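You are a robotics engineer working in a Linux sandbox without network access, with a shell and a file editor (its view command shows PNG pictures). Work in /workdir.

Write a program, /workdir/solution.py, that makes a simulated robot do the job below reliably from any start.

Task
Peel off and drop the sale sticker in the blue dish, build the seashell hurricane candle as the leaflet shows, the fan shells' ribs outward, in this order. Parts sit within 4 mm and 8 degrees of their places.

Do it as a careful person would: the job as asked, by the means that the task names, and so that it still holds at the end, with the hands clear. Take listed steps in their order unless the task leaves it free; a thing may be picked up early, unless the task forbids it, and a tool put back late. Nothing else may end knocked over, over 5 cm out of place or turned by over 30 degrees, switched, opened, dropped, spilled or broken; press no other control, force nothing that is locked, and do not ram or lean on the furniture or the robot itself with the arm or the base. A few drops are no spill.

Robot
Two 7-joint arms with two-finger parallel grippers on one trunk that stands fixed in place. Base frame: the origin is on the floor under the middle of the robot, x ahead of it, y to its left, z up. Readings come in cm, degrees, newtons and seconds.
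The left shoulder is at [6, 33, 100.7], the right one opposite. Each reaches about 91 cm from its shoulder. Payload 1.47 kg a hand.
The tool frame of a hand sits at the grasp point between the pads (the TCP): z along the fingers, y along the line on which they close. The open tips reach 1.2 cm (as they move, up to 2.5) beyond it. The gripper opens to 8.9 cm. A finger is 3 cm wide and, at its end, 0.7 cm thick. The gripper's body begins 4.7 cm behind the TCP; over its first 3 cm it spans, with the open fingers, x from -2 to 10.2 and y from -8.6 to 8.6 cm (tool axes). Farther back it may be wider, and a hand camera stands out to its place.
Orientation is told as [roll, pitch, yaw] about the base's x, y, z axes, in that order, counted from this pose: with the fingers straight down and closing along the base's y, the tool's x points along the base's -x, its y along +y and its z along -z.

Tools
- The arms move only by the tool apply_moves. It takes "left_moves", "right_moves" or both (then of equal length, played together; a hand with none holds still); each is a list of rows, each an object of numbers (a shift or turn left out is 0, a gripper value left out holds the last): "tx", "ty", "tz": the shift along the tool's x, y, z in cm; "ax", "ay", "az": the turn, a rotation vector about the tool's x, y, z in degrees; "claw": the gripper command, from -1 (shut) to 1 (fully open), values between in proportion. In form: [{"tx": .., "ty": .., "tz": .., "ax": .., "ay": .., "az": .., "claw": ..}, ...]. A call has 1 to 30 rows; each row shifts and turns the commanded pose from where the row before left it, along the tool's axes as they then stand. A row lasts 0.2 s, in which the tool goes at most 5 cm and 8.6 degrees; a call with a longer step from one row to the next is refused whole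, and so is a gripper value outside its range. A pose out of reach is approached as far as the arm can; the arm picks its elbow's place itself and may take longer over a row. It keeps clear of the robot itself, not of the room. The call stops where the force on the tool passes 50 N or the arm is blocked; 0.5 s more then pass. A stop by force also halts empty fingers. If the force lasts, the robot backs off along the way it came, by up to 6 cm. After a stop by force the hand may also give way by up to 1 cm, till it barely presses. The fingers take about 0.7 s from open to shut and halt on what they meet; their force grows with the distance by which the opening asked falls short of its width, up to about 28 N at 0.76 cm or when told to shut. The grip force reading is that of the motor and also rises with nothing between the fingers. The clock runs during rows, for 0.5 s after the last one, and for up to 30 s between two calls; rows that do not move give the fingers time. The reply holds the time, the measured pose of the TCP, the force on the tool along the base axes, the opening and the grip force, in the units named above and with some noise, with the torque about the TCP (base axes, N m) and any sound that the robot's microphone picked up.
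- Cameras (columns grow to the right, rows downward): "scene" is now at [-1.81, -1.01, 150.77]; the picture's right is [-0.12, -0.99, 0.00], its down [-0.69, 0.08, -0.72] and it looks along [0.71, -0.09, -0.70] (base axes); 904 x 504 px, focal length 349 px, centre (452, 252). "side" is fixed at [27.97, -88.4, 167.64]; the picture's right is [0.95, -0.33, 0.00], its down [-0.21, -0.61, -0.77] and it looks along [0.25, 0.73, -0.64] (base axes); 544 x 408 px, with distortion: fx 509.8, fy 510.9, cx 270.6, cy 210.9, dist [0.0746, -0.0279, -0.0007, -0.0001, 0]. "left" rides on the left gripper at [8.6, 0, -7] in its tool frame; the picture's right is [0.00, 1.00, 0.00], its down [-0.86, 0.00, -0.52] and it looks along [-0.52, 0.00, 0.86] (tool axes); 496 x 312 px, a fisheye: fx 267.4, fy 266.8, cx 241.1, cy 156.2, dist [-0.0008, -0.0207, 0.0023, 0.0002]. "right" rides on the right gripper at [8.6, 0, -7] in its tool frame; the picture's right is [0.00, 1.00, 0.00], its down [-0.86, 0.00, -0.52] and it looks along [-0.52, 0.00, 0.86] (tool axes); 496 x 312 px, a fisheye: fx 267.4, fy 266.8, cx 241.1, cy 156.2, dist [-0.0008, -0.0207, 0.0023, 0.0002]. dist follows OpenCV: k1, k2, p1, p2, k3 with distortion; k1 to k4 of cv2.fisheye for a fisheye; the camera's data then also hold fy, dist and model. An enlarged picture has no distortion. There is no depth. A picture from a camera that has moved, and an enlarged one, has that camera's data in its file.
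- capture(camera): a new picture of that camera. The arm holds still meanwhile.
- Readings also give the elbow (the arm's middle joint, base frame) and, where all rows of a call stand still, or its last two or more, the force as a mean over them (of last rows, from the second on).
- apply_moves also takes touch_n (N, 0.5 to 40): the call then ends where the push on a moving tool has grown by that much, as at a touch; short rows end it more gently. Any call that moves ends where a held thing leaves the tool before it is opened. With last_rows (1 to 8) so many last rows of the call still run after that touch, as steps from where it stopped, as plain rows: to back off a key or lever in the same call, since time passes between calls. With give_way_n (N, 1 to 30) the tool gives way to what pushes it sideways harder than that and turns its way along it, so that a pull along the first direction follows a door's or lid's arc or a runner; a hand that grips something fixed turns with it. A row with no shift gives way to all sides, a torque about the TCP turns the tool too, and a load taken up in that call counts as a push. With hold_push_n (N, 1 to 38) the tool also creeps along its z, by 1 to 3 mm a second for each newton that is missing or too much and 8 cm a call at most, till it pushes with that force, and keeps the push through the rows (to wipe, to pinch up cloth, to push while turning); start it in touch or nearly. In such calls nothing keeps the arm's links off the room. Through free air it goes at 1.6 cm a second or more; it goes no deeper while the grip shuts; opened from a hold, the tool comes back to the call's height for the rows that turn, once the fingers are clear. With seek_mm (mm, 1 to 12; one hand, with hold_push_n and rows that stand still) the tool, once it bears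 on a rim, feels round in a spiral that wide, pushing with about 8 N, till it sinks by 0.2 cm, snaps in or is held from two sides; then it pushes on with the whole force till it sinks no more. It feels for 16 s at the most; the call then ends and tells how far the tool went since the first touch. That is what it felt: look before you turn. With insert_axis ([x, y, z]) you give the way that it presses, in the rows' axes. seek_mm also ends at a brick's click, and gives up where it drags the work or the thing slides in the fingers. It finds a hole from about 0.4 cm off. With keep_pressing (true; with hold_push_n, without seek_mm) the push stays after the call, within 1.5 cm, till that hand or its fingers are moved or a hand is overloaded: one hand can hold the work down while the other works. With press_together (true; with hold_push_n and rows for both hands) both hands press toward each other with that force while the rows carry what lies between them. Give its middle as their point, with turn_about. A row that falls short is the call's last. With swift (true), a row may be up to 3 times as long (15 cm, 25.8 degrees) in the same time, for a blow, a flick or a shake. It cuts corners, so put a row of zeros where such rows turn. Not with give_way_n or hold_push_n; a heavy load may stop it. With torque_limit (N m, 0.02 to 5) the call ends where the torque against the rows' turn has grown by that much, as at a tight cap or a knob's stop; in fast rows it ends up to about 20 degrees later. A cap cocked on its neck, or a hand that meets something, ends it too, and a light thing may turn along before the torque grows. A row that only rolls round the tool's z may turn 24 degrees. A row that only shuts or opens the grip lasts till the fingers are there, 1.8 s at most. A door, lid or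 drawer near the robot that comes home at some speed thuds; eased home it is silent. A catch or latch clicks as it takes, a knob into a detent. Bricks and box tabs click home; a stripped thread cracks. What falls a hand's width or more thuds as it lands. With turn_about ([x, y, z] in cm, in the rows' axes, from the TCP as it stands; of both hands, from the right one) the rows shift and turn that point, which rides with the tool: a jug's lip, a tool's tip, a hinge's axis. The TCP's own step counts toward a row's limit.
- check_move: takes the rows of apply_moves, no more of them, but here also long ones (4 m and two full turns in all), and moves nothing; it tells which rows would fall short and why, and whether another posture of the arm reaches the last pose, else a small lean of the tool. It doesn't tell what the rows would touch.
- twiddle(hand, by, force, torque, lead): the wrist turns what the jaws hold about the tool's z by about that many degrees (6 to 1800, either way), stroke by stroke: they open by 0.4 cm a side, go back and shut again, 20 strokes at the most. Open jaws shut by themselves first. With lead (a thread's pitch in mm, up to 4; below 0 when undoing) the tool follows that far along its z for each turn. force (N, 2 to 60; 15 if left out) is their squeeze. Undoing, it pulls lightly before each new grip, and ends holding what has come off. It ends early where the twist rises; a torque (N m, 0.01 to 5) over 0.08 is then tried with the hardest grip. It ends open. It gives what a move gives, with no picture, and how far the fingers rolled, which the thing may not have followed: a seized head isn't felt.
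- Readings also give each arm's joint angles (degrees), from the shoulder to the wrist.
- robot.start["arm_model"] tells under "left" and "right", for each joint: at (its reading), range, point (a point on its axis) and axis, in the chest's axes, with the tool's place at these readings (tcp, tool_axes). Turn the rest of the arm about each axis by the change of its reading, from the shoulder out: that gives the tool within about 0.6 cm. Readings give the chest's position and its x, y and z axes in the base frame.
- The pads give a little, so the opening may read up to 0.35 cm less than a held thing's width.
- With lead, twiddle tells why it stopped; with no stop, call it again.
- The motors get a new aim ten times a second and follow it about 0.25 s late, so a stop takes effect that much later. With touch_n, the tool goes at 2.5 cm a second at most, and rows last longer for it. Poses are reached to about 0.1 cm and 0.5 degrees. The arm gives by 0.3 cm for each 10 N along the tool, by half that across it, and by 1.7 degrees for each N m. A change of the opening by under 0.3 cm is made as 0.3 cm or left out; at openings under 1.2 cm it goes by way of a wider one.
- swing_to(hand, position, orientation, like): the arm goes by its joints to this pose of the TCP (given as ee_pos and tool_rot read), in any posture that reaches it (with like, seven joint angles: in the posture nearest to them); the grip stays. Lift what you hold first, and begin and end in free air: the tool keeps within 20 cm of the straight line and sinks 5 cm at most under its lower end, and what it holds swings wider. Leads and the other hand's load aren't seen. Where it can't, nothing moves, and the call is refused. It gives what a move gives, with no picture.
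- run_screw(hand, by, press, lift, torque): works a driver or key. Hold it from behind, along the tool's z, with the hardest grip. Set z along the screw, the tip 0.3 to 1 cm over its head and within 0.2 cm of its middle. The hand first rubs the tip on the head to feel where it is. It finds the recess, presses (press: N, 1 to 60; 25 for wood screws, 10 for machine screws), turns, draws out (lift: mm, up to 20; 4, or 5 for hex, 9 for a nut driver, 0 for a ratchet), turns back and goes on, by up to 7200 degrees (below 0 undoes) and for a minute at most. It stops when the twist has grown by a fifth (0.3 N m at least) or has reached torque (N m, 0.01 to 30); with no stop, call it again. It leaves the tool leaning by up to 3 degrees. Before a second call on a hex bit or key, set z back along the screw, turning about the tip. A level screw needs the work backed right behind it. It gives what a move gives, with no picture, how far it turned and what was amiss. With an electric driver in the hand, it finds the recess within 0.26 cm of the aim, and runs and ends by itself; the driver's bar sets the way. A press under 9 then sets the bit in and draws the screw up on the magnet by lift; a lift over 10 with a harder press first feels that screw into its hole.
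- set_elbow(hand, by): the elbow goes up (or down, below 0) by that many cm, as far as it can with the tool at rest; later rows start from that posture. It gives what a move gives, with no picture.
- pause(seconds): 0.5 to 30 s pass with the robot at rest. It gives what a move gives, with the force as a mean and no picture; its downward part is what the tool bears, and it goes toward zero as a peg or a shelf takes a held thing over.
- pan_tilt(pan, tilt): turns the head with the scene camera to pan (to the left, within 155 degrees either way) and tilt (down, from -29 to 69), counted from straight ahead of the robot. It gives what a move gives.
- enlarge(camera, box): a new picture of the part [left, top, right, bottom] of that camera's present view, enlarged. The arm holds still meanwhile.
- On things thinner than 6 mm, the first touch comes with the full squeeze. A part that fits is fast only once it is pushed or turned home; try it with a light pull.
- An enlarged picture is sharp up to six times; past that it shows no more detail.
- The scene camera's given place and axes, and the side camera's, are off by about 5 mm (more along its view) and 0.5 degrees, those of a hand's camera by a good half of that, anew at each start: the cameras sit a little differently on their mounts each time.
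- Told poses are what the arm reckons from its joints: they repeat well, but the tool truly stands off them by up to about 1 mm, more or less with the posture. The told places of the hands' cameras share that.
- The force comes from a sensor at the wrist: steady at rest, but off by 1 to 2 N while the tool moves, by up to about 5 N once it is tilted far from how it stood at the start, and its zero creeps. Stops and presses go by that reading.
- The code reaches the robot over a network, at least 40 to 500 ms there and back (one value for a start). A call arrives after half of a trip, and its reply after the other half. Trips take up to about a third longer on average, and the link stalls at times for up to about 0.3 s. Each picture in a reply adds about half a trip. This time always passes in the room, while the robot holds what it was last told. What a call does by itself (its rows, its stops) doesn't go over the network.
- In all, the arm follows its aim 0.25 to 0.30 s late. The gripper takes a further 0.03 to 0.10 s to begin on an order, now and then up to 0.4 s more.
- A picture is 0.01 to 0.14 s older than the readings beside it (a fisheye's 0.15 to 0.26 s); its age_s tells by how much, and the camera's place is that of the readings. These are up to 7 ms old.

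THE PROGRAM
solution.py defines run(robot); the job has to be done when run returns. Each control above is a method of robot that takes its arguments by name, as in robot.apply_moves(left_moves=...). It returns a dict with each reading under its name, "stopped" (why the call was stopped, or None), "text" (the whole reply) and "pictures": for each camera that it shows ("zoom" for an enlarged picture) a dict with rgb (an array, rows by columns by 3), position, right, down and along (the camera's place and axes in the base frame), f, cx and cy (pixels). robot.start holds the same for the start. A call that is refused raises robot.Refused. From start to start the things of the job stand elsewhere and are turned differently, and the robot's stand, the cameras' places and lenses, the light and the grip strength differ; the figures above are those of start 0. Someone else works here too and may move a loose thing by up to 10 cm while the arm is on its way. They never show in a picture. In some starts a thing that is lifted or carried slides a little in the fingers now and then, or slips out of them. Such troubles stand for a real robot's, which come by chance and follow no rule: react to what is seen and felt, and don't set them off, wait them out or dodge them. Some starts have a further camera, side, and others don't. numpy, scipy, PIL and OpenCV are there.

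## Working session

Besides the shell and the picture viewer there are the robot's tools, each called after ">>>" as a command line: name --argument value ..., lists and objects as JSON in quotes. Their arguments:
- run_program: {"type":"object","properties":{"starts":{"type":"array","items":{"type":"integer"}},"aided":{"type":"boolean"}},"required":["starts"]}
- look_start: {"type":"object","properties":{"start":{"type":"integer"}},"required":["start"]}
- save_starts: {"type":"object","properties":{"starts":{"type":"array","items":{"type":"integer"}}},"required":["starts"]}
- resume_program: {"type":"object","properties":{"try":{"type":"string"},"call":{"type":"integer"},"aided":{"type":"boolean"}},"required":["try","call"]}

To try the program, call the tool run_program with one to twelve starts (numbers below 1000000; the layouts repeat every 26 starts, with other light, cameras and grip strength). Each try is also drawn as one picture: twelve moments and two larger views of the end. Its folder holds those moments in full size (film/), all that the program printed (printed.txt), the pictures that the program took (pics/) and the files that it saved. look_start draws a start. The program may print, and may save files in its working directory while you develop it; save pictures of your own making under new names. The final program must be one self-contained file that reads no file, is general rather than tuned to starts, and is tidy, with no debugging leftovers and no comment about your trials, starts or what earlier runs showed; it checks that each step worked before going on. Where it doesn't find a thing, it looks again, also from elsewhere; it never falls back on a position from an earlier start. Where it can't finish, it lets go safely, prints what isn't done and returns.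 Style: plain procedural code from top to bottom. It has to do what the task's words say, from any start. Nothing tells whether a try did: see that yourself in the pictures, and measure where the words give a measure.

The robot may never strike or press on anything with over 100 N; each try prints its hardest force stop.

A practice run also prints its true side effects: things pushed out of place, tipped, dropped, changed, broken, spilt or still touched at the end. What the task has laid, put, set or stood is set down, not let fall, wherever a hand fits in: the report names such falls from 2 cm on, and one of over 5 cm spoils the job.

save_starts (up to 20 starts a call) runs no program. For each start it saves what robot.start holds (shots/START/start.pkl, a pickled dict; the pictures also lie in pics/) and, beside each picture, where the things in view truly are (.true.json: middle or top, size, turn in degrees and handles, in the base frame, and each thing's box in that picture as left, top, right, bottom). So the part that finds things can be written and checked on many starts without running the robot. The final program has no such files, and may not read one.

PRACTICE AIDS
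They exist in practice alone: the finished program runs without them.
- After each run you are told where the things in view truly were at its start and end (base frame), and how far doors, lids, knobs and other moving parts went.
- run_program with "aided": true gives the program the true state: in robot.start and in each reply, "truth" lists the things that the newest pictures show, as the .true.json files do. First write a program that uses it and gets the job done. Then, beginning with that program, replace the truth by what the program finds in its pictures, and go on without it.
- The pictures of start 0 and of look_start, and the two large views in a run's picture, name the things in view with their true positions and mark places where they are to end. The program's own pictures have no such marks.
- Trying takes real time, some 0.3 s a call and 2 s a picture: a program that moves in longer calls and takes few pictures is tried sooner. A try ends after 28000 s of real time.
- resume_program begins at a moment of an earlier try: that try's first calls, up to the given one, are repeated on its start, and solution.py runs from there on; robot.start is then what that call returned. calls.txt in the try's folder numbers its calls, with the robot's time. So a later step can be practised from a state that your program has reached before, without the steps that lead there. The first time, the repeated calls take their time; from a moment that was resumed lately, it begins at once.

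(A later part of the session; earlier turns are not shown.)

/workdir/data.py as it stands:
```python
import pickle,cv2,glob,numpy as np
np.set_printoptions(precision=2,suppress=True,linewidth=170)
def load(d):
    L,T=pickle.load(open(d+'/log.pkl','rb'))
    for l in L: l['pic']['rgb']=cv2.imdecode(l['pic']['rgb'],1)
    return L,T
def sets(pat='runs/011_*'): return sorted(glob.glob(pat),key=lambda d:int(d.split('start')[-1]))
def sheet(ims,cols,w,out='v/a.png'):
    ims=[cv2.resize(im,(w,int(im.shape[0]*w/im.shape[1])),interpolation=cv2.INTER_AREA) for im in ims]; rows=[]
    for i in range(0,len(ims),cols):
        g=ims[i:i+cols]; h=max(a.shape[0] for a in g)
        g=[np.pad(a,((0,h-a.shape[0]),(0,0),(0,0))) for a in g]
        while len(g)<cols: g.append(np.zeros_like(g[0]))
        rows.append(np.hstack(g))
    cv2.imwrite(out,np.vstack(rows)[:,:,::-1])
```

View /workdir/v/a.png

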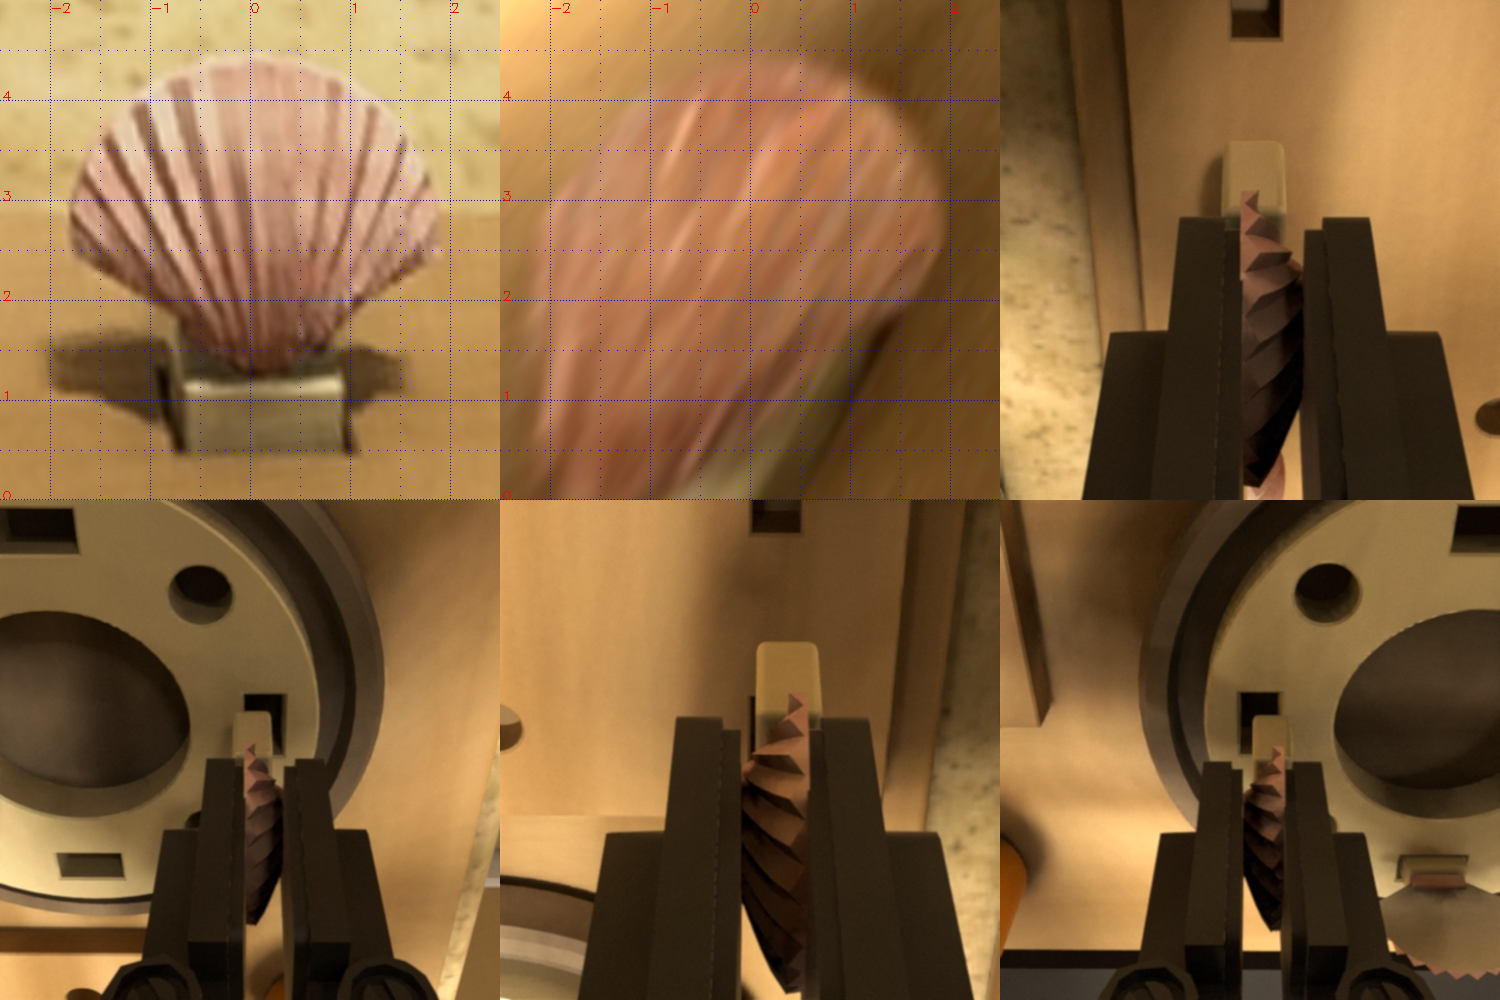

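```bash
cd /workdir && ls && cat p0_head.py p1_shapes.py
```

```text
base.py
cal.pkl
cal0.npy
data.py
ex1.py
ex2.py
ex3.py
ex4.py
ex5.py
ex6.py
ex7.py
ex8.py
ex9.py
kin.py
meas1.py
mk.py
mont.py
p0_head.py
p1_shapes.py
p2_vision.py
pics
runs
shots
solution.py
start0
t1.py
t2.py
t3.py
t4.py
t5.py
t6.py
t7.py
t8.py
tab.py
tab.txt
v
vis.py
"""Seashell hurricane candle: peel the sticker, then set fans, spirals, glass, candle and chimney.

Lengths are in cm and angles in degrees, in the robot's base frame. A thing is a dict with its kind,
its foot point "p" and its axes "Q" (the third column points from the foot to the top).
"""
import cv2
import numpy as np
from scipy.ndimage import map_coordinates, maximum_filter
from scipy.optimize import least_squares
from scipy.spatial.transform import Rotation

UP = np.array([0.0, 0.0, 1.0])
COUNTER, BOARD, RACK, BED_FLOOR, WAX = 91.0, 92.2, 93.2, 93.4, 94.6
SHOULDER = {"left": np.array([6, 33, 100.7]), "right": np.array([6, -33, 100.7])}
LENS, LENS_AXIS = np.array([8.6, 0, -7]), np.array([-0.517, 0, 0.856])
S = {}


# ---------------------------------------------------------------- geometry

def turn(vector):
    return Rotation.from_rotvec(np.radians(vector)).as_matrix()


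def yawed(angle):
    return turn(np.multiply.outer(angle, UP))


def heading(angle):
    return yawed(angle)[..., 0]


def azimuth(v):
    return np.degrees(np.arctan2(v[..., 1], v[..., 0]))


def wrap(angle, period=360):
    return (angle + period / 2) % period - period / 2


def length(v):
    return np.linalg.norm(v, axis=-1)


def unit(v):
    return v / (length(v)[..., None] + 1e-9)


def tilt_of(Q):
    return np.degrees(np.arccos(np.clip(Q[..., 2, 2], -1, 1)))


def leaning(towards, tilt):
    return yawed(towards) @ turn(np.multiply.outer(tilt, [0, 1, 0]))


def grid(*ranges):
    return np.stack(np.meshgrid(*ranges, indexing="ij"), -1).reshape(-1, len(ranges))


def span(middle, half, step):
    return middle + step * np.arange(-int(half / step), int(half / step) + 1)


# ---------------------------------------------------------------- outlines of the things
# An outline is rows of (point, tangent) in the thing's own axes; the tangent's length is its weight.

def circle(x, y, z, r, n):
    u = heading(np.arange(n) * 360 / n)
    return np.hstack([u * r + [x, y, z], np.cross(UP, u) * 6.28 * r / n])


def polyline(corners, step):
    rows = []
    for a, b in zip(np.array(corners[:-1], float), np.array(corners[1:], float)):
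        n = max(1, round(length(b - a) / step))
        rows += [np.r_[a + (b - a) * (i + 0.5) / n, (b - a) / n] for i in range(n)]
    return np.array(rows)


def rectangle(x0, x1, y0, y1, z, step):
    return polyline([(x0, y0, z), (x1, y0, z), (x1, y1, z), (x0, y1, z), (x0, y0, z)], step)


def wire(*parts):
    rows = np.vstack(parts)
    return lambda eye: (rows[None, :, :3], rows[None, :, 3:])


def lathe(profile, step, creases=(), belly=None):
    """Outline of a solid of revolution, given as (radius, height) corners, for eyes in its own axes."""
    sides = polyline([(r, 0, h) for r, h in profile], step)
    sides = np.repeat(sides[abs(sides[:, 5]) > 1e-6], 2, axis=0)
    hand = np.resize([1, -1], len(sides))
    rings = []
    for i in range(1, len(profile) - 1):
        (r0, h0), (r, h), (r1, h1) = profile[i - 1:i + 2]
        n = max(6, round(6.28 * r / step))
        rings += [(r, h, 6.28 * (k + 0.5) / n, 6.28 * r / n, h - h0, r0 - r, h1 - h, r - r1, i in creases) for k in range(n)]
    r, h, angle, arc, out0, up0, out1, up1, crease = np.array(rings).T

    def outline(eye):
        v = unit(eye - [0, 0, profile[-1][1] / 2])
        across, along, phase = length(v[:, :2])[:, None] + 1e-6, v[:, 2:], np.arctan2(v[:, 1:2], v[:, :1])
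        c = sides[:, 3] / sides[:, 5] * along / across
        a = np.hstack([hand * np.arccos(np.clip(c, -1, 1)), np.broadcast_to(angle, (len(v), len(r)))]) + phase
        front0, front1 = out0 * across * np.cos(angle) + up0 * along > 0, out1 * across * np.cos(angle) + up1 * along > 0
        shown = np.hstack([abs(c) < 1, np.where(crease > 0, front0 | front1, front0 ^ front1)])
        x, y, radius = np.cos(a), np.sin(a), np.r_[sides[:, 0], r]
        P = np.stack([x * radius, y * radius, np.broadcast_to(np.r_[sides[:, 2], h], a.shape)], -1)
        flare, around = np.r_[sides[:, 3], 0 * r], np.r_[0 * hand, arc]
        T = np.stack([x * flare - y * around, y * flare + x * around, np.broadcast_to(np.r_[sides[:, 5], 0 * r], a.shape)], -1)
        if belly:
            d = [0, 0, belly[1]] - P
            depth = np.einsum("nki,ni->nk", d, v)
            shown &= (depth < 0.6) | ((d * d).sum(-1) - depth ** 2 > belly[0] ** 2)
        return P, T * shown[..., None]
    return outline


REVERSED = [1, 1, 1, -1, -1, -1]


def bed_outline():
    parts = [circle(0, 0, 1.2, 2.9, 36)]
    for k in range(4):
        parts.append(circle(*heading(45 + 90 * k)[:2] * 4.6, 1.2, 0.66, 12))
        slot = rectangle(4.135, 5.065, -0.865, 0.865, 1.2, 0.4)
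        parts.append((slot.reshape(-1, 3) @ yawed(90 * k).T).reshape(-1, 6))
    return wire(circle(0, 0, 1.2, 5.89, 72), np.vstack(parts) * REVERSED)


def open_fingers_outline():
    one = np.vstack([polyline([(-1.43, 4.44, -2.37), (-1.43, 4.44, 0.83)], 0.2), polyline([(-1.2, 4.44, 1.03), (1, 4.44, 1.03)], 0.2),
                     polyline([(1.65, 4.69, 0.86), (1.65, 5.06, 0.86)], 0.06), polyline([(1.65, 5.09, 0.88), (1.65, 5.09, 0.08)], 0.1)])
    return wire(one, one * [1, -1, 1, 1, -1, 1] * REVERSED)


RACK_HOLES = [np.array([1.5, 12.7 + 5.6 * k, 0]) for k in range(4)]
OUTLINE = {
    "bed": bed_outline(),
    "fingers": open_fingers_outline(),
    "board": wire(rectangle(-11.2, 11.2, -32.9, 32.9, 0, 2) * [1, 1, 1, .3, .3, .3], polyline([(9, 10.3, 1), (-1, 10.3, 1), (-1, 31.9, 1), (9, 31.9, 1)], 1.5) * [1, 1, 1, .4, .4, .4],
                  *[circle(x, y, 1, 0.66, 12) for x, y, _ in RACK_HOLES]),
    "spiral": lathe([(0, 0), (0.57, 0.12), (0.58, 1.6), (1.02, 2.6), (0.92, 3.3), (0, 5.6)], 0.4, creases=(2,), belly=(0.95, 2.8)),
    "candle": lathe([(0, 0), (2.25, 0), (2.25, 7.4), (0, 7.4)], 0.6),
    "glass": wire(circle(0, 0, 6.2, 2.68, 40)),
    "chimney": wire(circle(0, 0, 12, 6.25, 80)),
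}
```

```bash
cd /workdir && cat p2_vision.py && cat vis.py && cat base.py
```

```text
# ---------------------------------------------------------------- pictures and outline matching

def camera_pose(view, correction=None):
    c = S["correction"][view["camera"]] if correction is None else correction
    axes = np.array([view["right"], view["down"], view["along"]]).T
    return view["position"] + axes @ c[:3], axes @ turn(c[3:])


def pixels(view, points, correction=None):
    eye, axes = camera_pose(view, correction)
    q = (points - eye) @ axes
    return view["f"] * q[..., :2] / q[..., 2:] + [view["cx"], view["cy"]]


def on_level(view, uv, z):
    """Where the rays through pixels meet the level z."""
    eye, axes = camera_pose(view)
    ray = np.concatenate([(uv - [view["cx"], view["cy"]]) / view["f"], np.ones_like(uv[..., :1])], -1) @ axes.T
    return eye + ray * (z - eye[2]) / ray[..., 2:]


def scale_of(view):
    return view["f"] / length(view["aim"] - view["position"])


def colours(view):
    """Log brightness and two log colour ratios (red to green, green to blue), which shadows change little."""
    if "colours" not in view:
        log = np.log(cv2.GaussianBlur(view["rgb"].astype(np.float32), (0, 0), max(0.8, 0.025 * scale_of(view))) + 8)
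        view["colours"] = log @ np.float32([[.3, 1, 0], [.6, -1, 1], [.1, 0, -1]])
    return view["colours"]


def edge_map(view, blur):
    """Edge direction as a doubled angle; its size is near 1 on a clean edge and near 0 on grain."""
    if blur not in view:
        image = colours(view) * np.float32([1, 5, 3.5])
        gx, gy = cv2.Sobel(image, -1, 1, 0), cv2.Sobel(image, -1, 0, 1)
        tensor = np.dstack([(gx * gx - gy * gy).sum(2), (2 * gx * gy).sum(2), (gx * gx + gy * gy).sum(2)])
        tensor = cv2.GaussianBlur(tensor, (0, 0), max(0.6, blur * scale_of(view)))
        view[blur] = (tensor[..., 0] + 1j * tensor[..., 1]) / (tensor[..., 2] + 1.5 * np.median(tensor[..., 2]))
    return view[blur]


def projected(kind, view, p, Q, correction=None):
    """Outline points and tangents as complex pixels, and the points in the base frame, for a batch of poses."""
    eye, axes = camera_pose(view, correction)
    P, T = OUTLINE[kind](np.einsum("ni,nij->nj", eye - p, Q))
    M = np.swapaxes(Q, 1, 2) @ axes
    X, D = P @ M + ((p - eye) @ axes)[:, None], T @ M
    u = (X[..., 0] + 1j * X[..., 1]) / X[..., 2]
    return view["f"] * u + view["cx"] + 1j * view["cy"], D[..., 0] + 1j * D[..., 1] - u * D[..., 2]


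def usable(view, u):
    rows, cols = view["rgb"].shape[:2]
    i, j = np.rint(u.imag).astype(int), np.rint(u.real).astype(int)
    inside = (i > 1) & (i < rows - 2) & (j > 1) & (j < cols - 2)
    i, j = i * inside, j * inside
    return i, j, inside & ~view["hidden"][i, j]


def agreement(kind, views, p, Q, blur):
    """How well the outline lies on edges at each pose, from about 0 (chance) to 1."""
    total, weight = np.zeros(len(p)), np.zeros(len(p))
    for view in views:
        for a in range(0, len(p), 1000):
            u, t = projected(kind, view, p[a:a + 1000], Q[a:a + 1000])
            i, j, ok = usable(view, u)
            size = abs(t)
            total[a:a + 1000] -= ((edge_map(view, blur)[i, j] * np.conj(t * t)).real * ok / (size + 1e-6)).sum(1)
            weight[a:a + 1000] += (size * (0.35 + 0.65 * ok)).sum(1)
    return total / weight


def settle(thing, views, shift, twist, blurs=(0.15, 0.15, 0.08, 0.08, 0.04, 0.04, 0.04, 0.04)):
    """Improves a pose by trying poses round it; shift and twist give the first spread on each base axis."""
    kind, middle = thing["kind"], MIDDLE[thing["kind"]] * UP
    centre, mean, spread = thing["p"] + thing["Q"] @ middle, np.zeros(6), np.diag(np.r_[shift, twist] ** 2.0)
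    noise = np.random.default_rng(0)
    for blur in blurs:
        trial = np.vstack([mean, noise.multivariate_normal(mean, spread, 300)])
        Q = turn(trial[:, 3:]) @ thing["Q"]
        p = centre + trial[:, :3] - Q @ middle
        score = agreement(kind, views, p, Q, blur)
        best = trial[np.argsort(-score)[:20]]
        mean, spread = best.mean(0), 0.9 * np.cov(best.T) + 0.15 * spread
    Q = turn(mean[3:]) @ thing["Q"]
    p = centre + mean[:3] - Q @ middle
    return dict(thing, p=p, Q=Q, score=agreement(kind, views, p[None], Q[None], blurs[-1])[0])


def peaks(kind, views, p, Q, blur, count=1, apart=1.5):
    """The best of many poses, no two of them at the same place."""
    score = agreement(kind, views, p, Q, blur)
    centres, found = p + Q[:, :, 2] * MIDDLE[kind], []
    for _ in range(count):
        k = score.argmax()
        found.append(dict(kind=kind, p=p[k], Q=Q[k], score=score[k]))
        score = np.where(length((centres - centres[k])[:, :2]) < apart, -1, score)
    return found


def standing(x, y, z, yaw=(0,)):
    poses = grid(x, y, z, yaw)
    return poses[:, :3], yawed(poses[:, 3])


def steps_to_dark(view, thing, reach):
    """For each outline point, the steepest step from bright (on its left) to dark within reach (cm)."""
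    u, t = (a[0] for a in projected(thing["kind"], view, thing["p"][None], thing["Q"][None]))
    normal = 1j * t / abs(t)
    steps = np.linspace(-1, 1, 41) * max(4, reach * scale_of(view))
    line = u[:, None] + normal[:, None] * steps
    bright = map_coordinates(np.exp(colours(view)[..., 0]), [line.imag, line.real], order=1) + 1
    fall = -np.gradient(bright, axis=1)
    chosen = (fall / bright if thing["kind"] == "fingers" else fall).argmax(1)
    fall *= abs(steps - steps[chosen][:, None]) < 3.5
    top = fall.max(1, keepdims=True)
    near = np.clip(fall - 0.6 * top, 0, None)
    edge = u + normal * (near @ steps) / (near.sum(1) + 1e-9)
    return edge, normal * (usable(view, u)[2] & (top[:, 0] > 0.25 * np.median(top)))


def snap(thing, view, reaches, freedom, calibrate=False):
    """Fits the thing's pose, or else the camera's mounting, to steps in brightness. Freedom: 3 shifts, 3 turns."""
    def placed(x):
        if calibrate:
            return thing, x * freedom
        return dict(thing, p=thing["p"] + (x * freedom)[:3], Q=turn((x * freedom)[3:]) @ thing["Q"]), None

    def gaps(x):
        t, correction = placed(x)
        return ((projected(t["kind"], view, t["p"][None], t["Q"][None], correction)[0][0] - edge) * np.conj(normal)).real

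    x = S["correction"][view["camera"]] / freedom if calibrate else np.zeros(6)
    for reach in reaches:
        edge, normal = steps_to_dark(view, placed(x)[0], reach)
        for _ in range(4):
            weight = 1 / np.hypot(1, gaps(x) / (0.15 * reach * scale_of(view) + 0.3))
            x = least_squares(lambda x: np.r_[gaps(x) * weight, x], x, max_nfev=3).x
        if calibrate:
            S["correction"][view["camera"]] = x * freedom
    return dict(placed(x)[0], score=np.mean((abs(gaps(x)) < 1.5) & (normal != 0)))


MIDDLE = {"bed": 1.2, "board": 0, "spiral": 2.8, "candle": 3.75, "glass": 6.2, "chimney": 12, "fan": 2.6}
import time
for f in('p0_head.py','p1_shapes.py','p2_vision.py'): exec(open('/workdir/'+f).read())
from data import load,sets,sheet
def mk(l):
    v=dict(l['pic']); v['camera']=l['hand']; v['tag']=l['tag']; v['pose']=l['pose']
    v['aim']=np.array(l['P']) if l['P'] is not None else None
    if v['aim'] is None:
        S.setdefault('correction',{c:np.zeros(6) for c in('left','right','scene')}); h,w=v['rgb'].shape[:2]; v['aim']=on_level(v,np.array([w/2,h/2]),94)
    v['hidden']=np.zeros(v['rgb'].shape[:2],bool); return v
def draw(v,ths,gain=True,k=1):
    im=v['rgb'].astype(float)
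    if gain: im=im*(240/np.percentile(im,98))
    im=cv2.resize(im.clip(0,255).astype('uint8'),None,fx=k,fy=k,interpolation=cv2.INTER_CUBIC)
    for t in ths:
        u,T=projected(t['kind'],v,t['p'][None],t['Q'][None])
        for a,b in zip(u[0],T[0]):
            if abs(b)>1e-3 and abs(a)<3000:
                b=b*scale_of(v)*.3; a=(a+.5+.5j)*k-.5-.5j; b*=k
                cv2.line(im,(int((a-b).real*8),int((a-b).imag*8)),(int((a+b).real*8),int((a+b).imag*8)),(0,60,255),1,cv2.LINE_AA,3)
        if 'score' in t:
            c=pixels(v,t['p'])*k
            if abs(c).max()<3000: cv2.putText(im,'%.2f'%t['score'],(int(c[0]),int(c[1])+12),0,.45,(255,0,0),1)
    return im
def tr(T,name):
    out=[]
    for t in T:
        if name in t['name'] and 'size' in t and all(np.linalg.norm(np.array(t['centre'])-o['centre'])>.5 for o in out): out.append(t)
    return out
def unfish(l,P,half,n=496):
    from base import project
    p=l['pic']; v=dict(p); v.pop('model'); A=np.array([p['right'],p['down'],p['along']]).T; q=(P-p['position'])@A
    v['f']=n/2/half*q[2]; v['cx']=n/2-v['f']*q[0]/q[2]; v['cy']=n/2-v['f']*q[1]/q[2]
    u,w=np.meshgrid(np.arange(n),np.arange(n)); ray=np.dstack([(u-v['cx'])/v['f'],(w-v['cy'])/v['f'],np.ones_like(u)])
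    m=project(p,p['position']+ray.reshape(-1,3)@A.T).reshape(n,n,2).astype('float32'); v['rgb']=cv2.remap(p['rgb'],m[...,0],m[...,1],cv2.INTER_CUBIC)
    return mk(dict(l,pic=v,P=P))
def fingview(l):
    p=l['pic']; A=np.array([p['right'],p['down'],p['along']]).T; B=np.array([[0,1,0],[-.856,0,-.517],[-.517,0,.856]]).T
    tcp,R=l['pose']
    v=unfish(l,tcp+R@[0,0,.5],7); return v,dict(kind='fingers',p=tcp,Q=R)
MOUNT=unit(np.array([[0,1,0],[-.856,0,-.517],[-.517,0,.856]]))
def own(v):
    if v['camera']!='scene':
        p,R=v['pose']; v['position']=p+R@LENS; v['right'],v['down'],v['along']=MOUNT@R.T
    return v
def prep(d):
    S['correction']={c:np.zeros(6) for c in('left','right','scene')}
    L,T=load(d); V=[own(mk(l)) for l in L if l['tag']!='fingers']; by=lambda *tags:[v for v in V if v['tag'] in tags]
    for h in('left','right'):
        v,t=fingview([l for l in L if l['tag']=='fingers' and l['hand']==h][0]); snap(t,own(v),(.5,.3,.15,.1),np.array([.2]*3+[.3]*3),True)
    t=tr(T,'wax bed')[0]; bed=snap(dict(kind='bed',p=np.array(t['centre']),Q=yawed(t['yaw'])),by('bed')[2],(.5,.3,.1),np.array([1,1,.02,0,0,3]))
    v=by('sbed')[0]; b=settle(bed,[v],[.6,.6,0],[0,0,1]); S['correction']['scene'][:3]=camera_pose(v)[1].T@(bed['p']-b['p'])
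    snap(bed,v,(.3,.1),np.array([.5,.5,.7,.5,.5,.5]),True)
    bd=peaks('board',by('sleft','sright'),*standing(span(54,10,.3),span(-5,16,.3),[BOARD],span(0,6,1.5)),.2)[0]; bd=settle(bd,by('sleft','sright'),[.3,.3,0],[0,0,.7])
    return by,T,bed,bd
import numpy as np, cv2, pickle, json
from scipy.spatial.transform import Rotation as Rot
np.set_printoptions(precision=2,suppress=True,linewidth=150)
R0=np.diag([-1.0,1.0,-1.0]); RD=np.diag([1.0,-1.0,-1.0]); UP=np.array([0,0,1.0])
SH={'left':np.array([6,33,100.7]),'right':np.array([6,-33,100.7])}
S={}
def rv(v): return Rot.from_rotvec(np.radians(v)).as_matrix()
def rot(rpy): return Rot.from_euler('xyz',rpy,degrees=True).as_matrix()@R0
def wrap(a): return (a+180)%360-180
def ori(az,lean=0,roll=0): return rv([0,0,az])@rv([0,lean,0])@rv([roll,0,0])@RD
def dirv(az): return np.array([np.cos(np.radians(az)),np.sin(np.radians(az)),0])
def azim(v): return np.degrees(np.arctan2(v[1],v[0]))
def ext(w): return 2.5-5.75*(1-np.sqrt(1-((w/2-.8)/5.75)**2))
def init(robot):
    S['robot']=robot; S['r']=robot.start; S['T']=robot.start.get('truth'); S['pics']=dict(robot.start['pictures'])
    for c in('left','right','scene'):
        if c not in S['pics']: S['pics'].update(robot.capture(camera=c)['pictures'])
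def pose(h):
    r=S['r']; return np.array(r[h+'_ee_pos'],float),rot(r[h+'_tool_rot'])
def split(h,p,R):
    z=R[:,2]; ax=np.cross(-UP,z); s=np.linalg.norm(ax)
    tilt=ax/max(s,1e-9)*np.degrees(np.arctan2(s,-z[2]))
    az=azim((rv(tilt).T@R)[:,0]); a0=azim(p-SH[h])
    return tilt,a0+wrap(az-a0)
def reach(h,p,R):
    d=p-24.68*R[:,2]-SH[h]; al=d@R[:,2]; u=d-al*R[:,2]; n=np.linalg.norm(u)
    return np.hypot(al,n-7.6),np.degrees(np.arctan2(u@R[:,1],u@R[:,0]))
def rows(h,rw,**kw):
    S['r']=S['robot'].apply_moves(**{h+'_moves':rw},**kw); return S['r']
def go(h,p,R=None,step=4.5,w=None,settle=0,**kw):
    p0,Ra=pose(h); R=Ra if R is None else R; p=np.array(p,float)
    t0,a0=split(h,p0,Ra); t1,a1=split(h,p,R)
    if np.linalg.norm(p-p0)<6 and abs(wrap(a1-a0))<20: a1=a0+wrap(a1-a0)
    n=int(max(1,np.ceil(np.linalg.norm(p-p0)/step),np.ceil((abs(a1-a0)+np.linalg.norm(t1-t0))/8.3)))
    rw=[];Rp=Ra
    for i in range(1,n+1):
        s=i/n; Rn=rv(t0+(t1-t0)*s)@ori(a0+(a1-a0)*s)
        t=Rp.T@(p-p0)/n; a=np.degrees(Rot.from_matrix(Rp.T@Rn).as_rotvec()); Rp=Rn
        rw.append(dict(zip(('tx','ty','tz','ax','ay','az'),map(float,np.r_[t,a]))))
    if w is not None: rw[0]['claw']=float(np.clip(w/8.89*2-1,-1,1))
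    rw+=[{'tx':0.0}]*settle
    for i in range(0,len(rw),30):
        r=rows(h,rw[i:i+30],**kw)
        if r['stopped']: break
    e=np.linalg.norm(pose(h)[0]-p)
    if e>.25 and not r['stopped']: print('SHORT',h,p,pose(h)[0],np.array(reach(h,p,R)))
    return r
def jaw(h,w): return rows(h,[{'claw':float(np.clip(w/8.89*2-1,-1,1))}])
def show(h,tag=''):
    r=S['r']; extra=[l for l in r['text'].split('\n') if not l.startswith(('time','left_','right_','chest','head','left joints','right joints','stopped'))]
    print(tag,'t',r['time'],r[h+'_ee_pos'],r[h+'_tool_rot'],'F',r[h+'_contact_force'],'o',r[h+'_opening'],'g',r[h+'_grip_force'],(r['stopped'] or '')[:70],extra or '')
def project(c,P):
    P=np.atleast_2d(P)-c['position']
    x,y,z=P@c['right'],P@c['down'],P@c['along']
    if c.get('model')=='fisheye':
        r=np.hypot(x,y)+1e-9; th=np.arctan2(r,z); k=c['dist']
        d=th*(1+k[0]*th**2+k[1]*th**4+k[2]*th**6+k[3]*th**8)
        u,v=x/r*d,y/r*d
    else: u,v=x/z,y/z
    return np.stack([c['f']*u+c['cx'],c.get('fy',c['f'])*v+c['cy']],-1)
def camnow(name):
    c=dict(S['pics'][name])
    if name in SH:
        p,R=pose(name); c.update(position=p+R@[8.6,0,-7],right=R@[0,1,0],down=R@[-.856,0,-.517],along=R@[-.517,0,.856])
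    elif 'scene' in S: c=S['scene']
    return c
def zoom(camname,P,halfcm,asp=None):
    c=camnow(camname); asp=asp or (1.79 if camname=='scene' else 1)
    u=project(c,P)[0]; d=np.linalg.norm(np.array(P)-c['position']); w=halfcm/d*c['f']
    H,W=c['rgb'].shape[:2]
    box=[int(max(0,u[0]-w*asp)),int(max(0,u[1]-w)),int(min(W,u[0]+w*asp)),int(min(H,u[1]+w))]
    r=S['robot'].enlarge(camera=camname,box=box); S['T']=r.get('truth')
    return r['pictures']['zoom']
def look():
    r=S['robot'].capture(camera='scene'); S['T']=r.get('truth'); S['scene']=r['pictures']['scene']
def things(name,T=None):
    T=T or S['T']; T=T['things'] if isinstance(T,dict) else T
    return [t for t in T if name in t['name']]
def near(name,p,T=None):
    L=things(name,T); return min(L,key=lambda t:np.linalg.norm(np.array(t['centre'])-p)) if L else None
def brief(t): return t and (t['centre'],t['yaw'],t['tilt'])

CAM=np.array([8.6,0,-7]); ALONG=np.array([-.517,0,.856])
def viewpose(h,P,rel,d,zmin=103.5):
    P=np.array(P,float); a0=azim(P-SH[h]); best=None
    for tilt in(0,8,16,24,32):
        for da in(0,15,-15,30,-30):
            for dd in(0,2,4,6,9):
                R=rv(-tilt*dirv(a0+90))@ori(a0+rel+da); p=P-R@(ALONG*(d+dd)+CAM); r,j=reach(h,p,R)
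                low=min((p+R@[x,y,z])[2] for x,y,z in((0,5,2),(0,-5,2),(10,0,-5)))
                if r<63.3 and abs(j)<150 and low>zmin:
                    c=tilt+abs(da)*.7+dd*2
                    if best is None or c<best[0]: best=(c,p,R)
    return best and best[1:]
```

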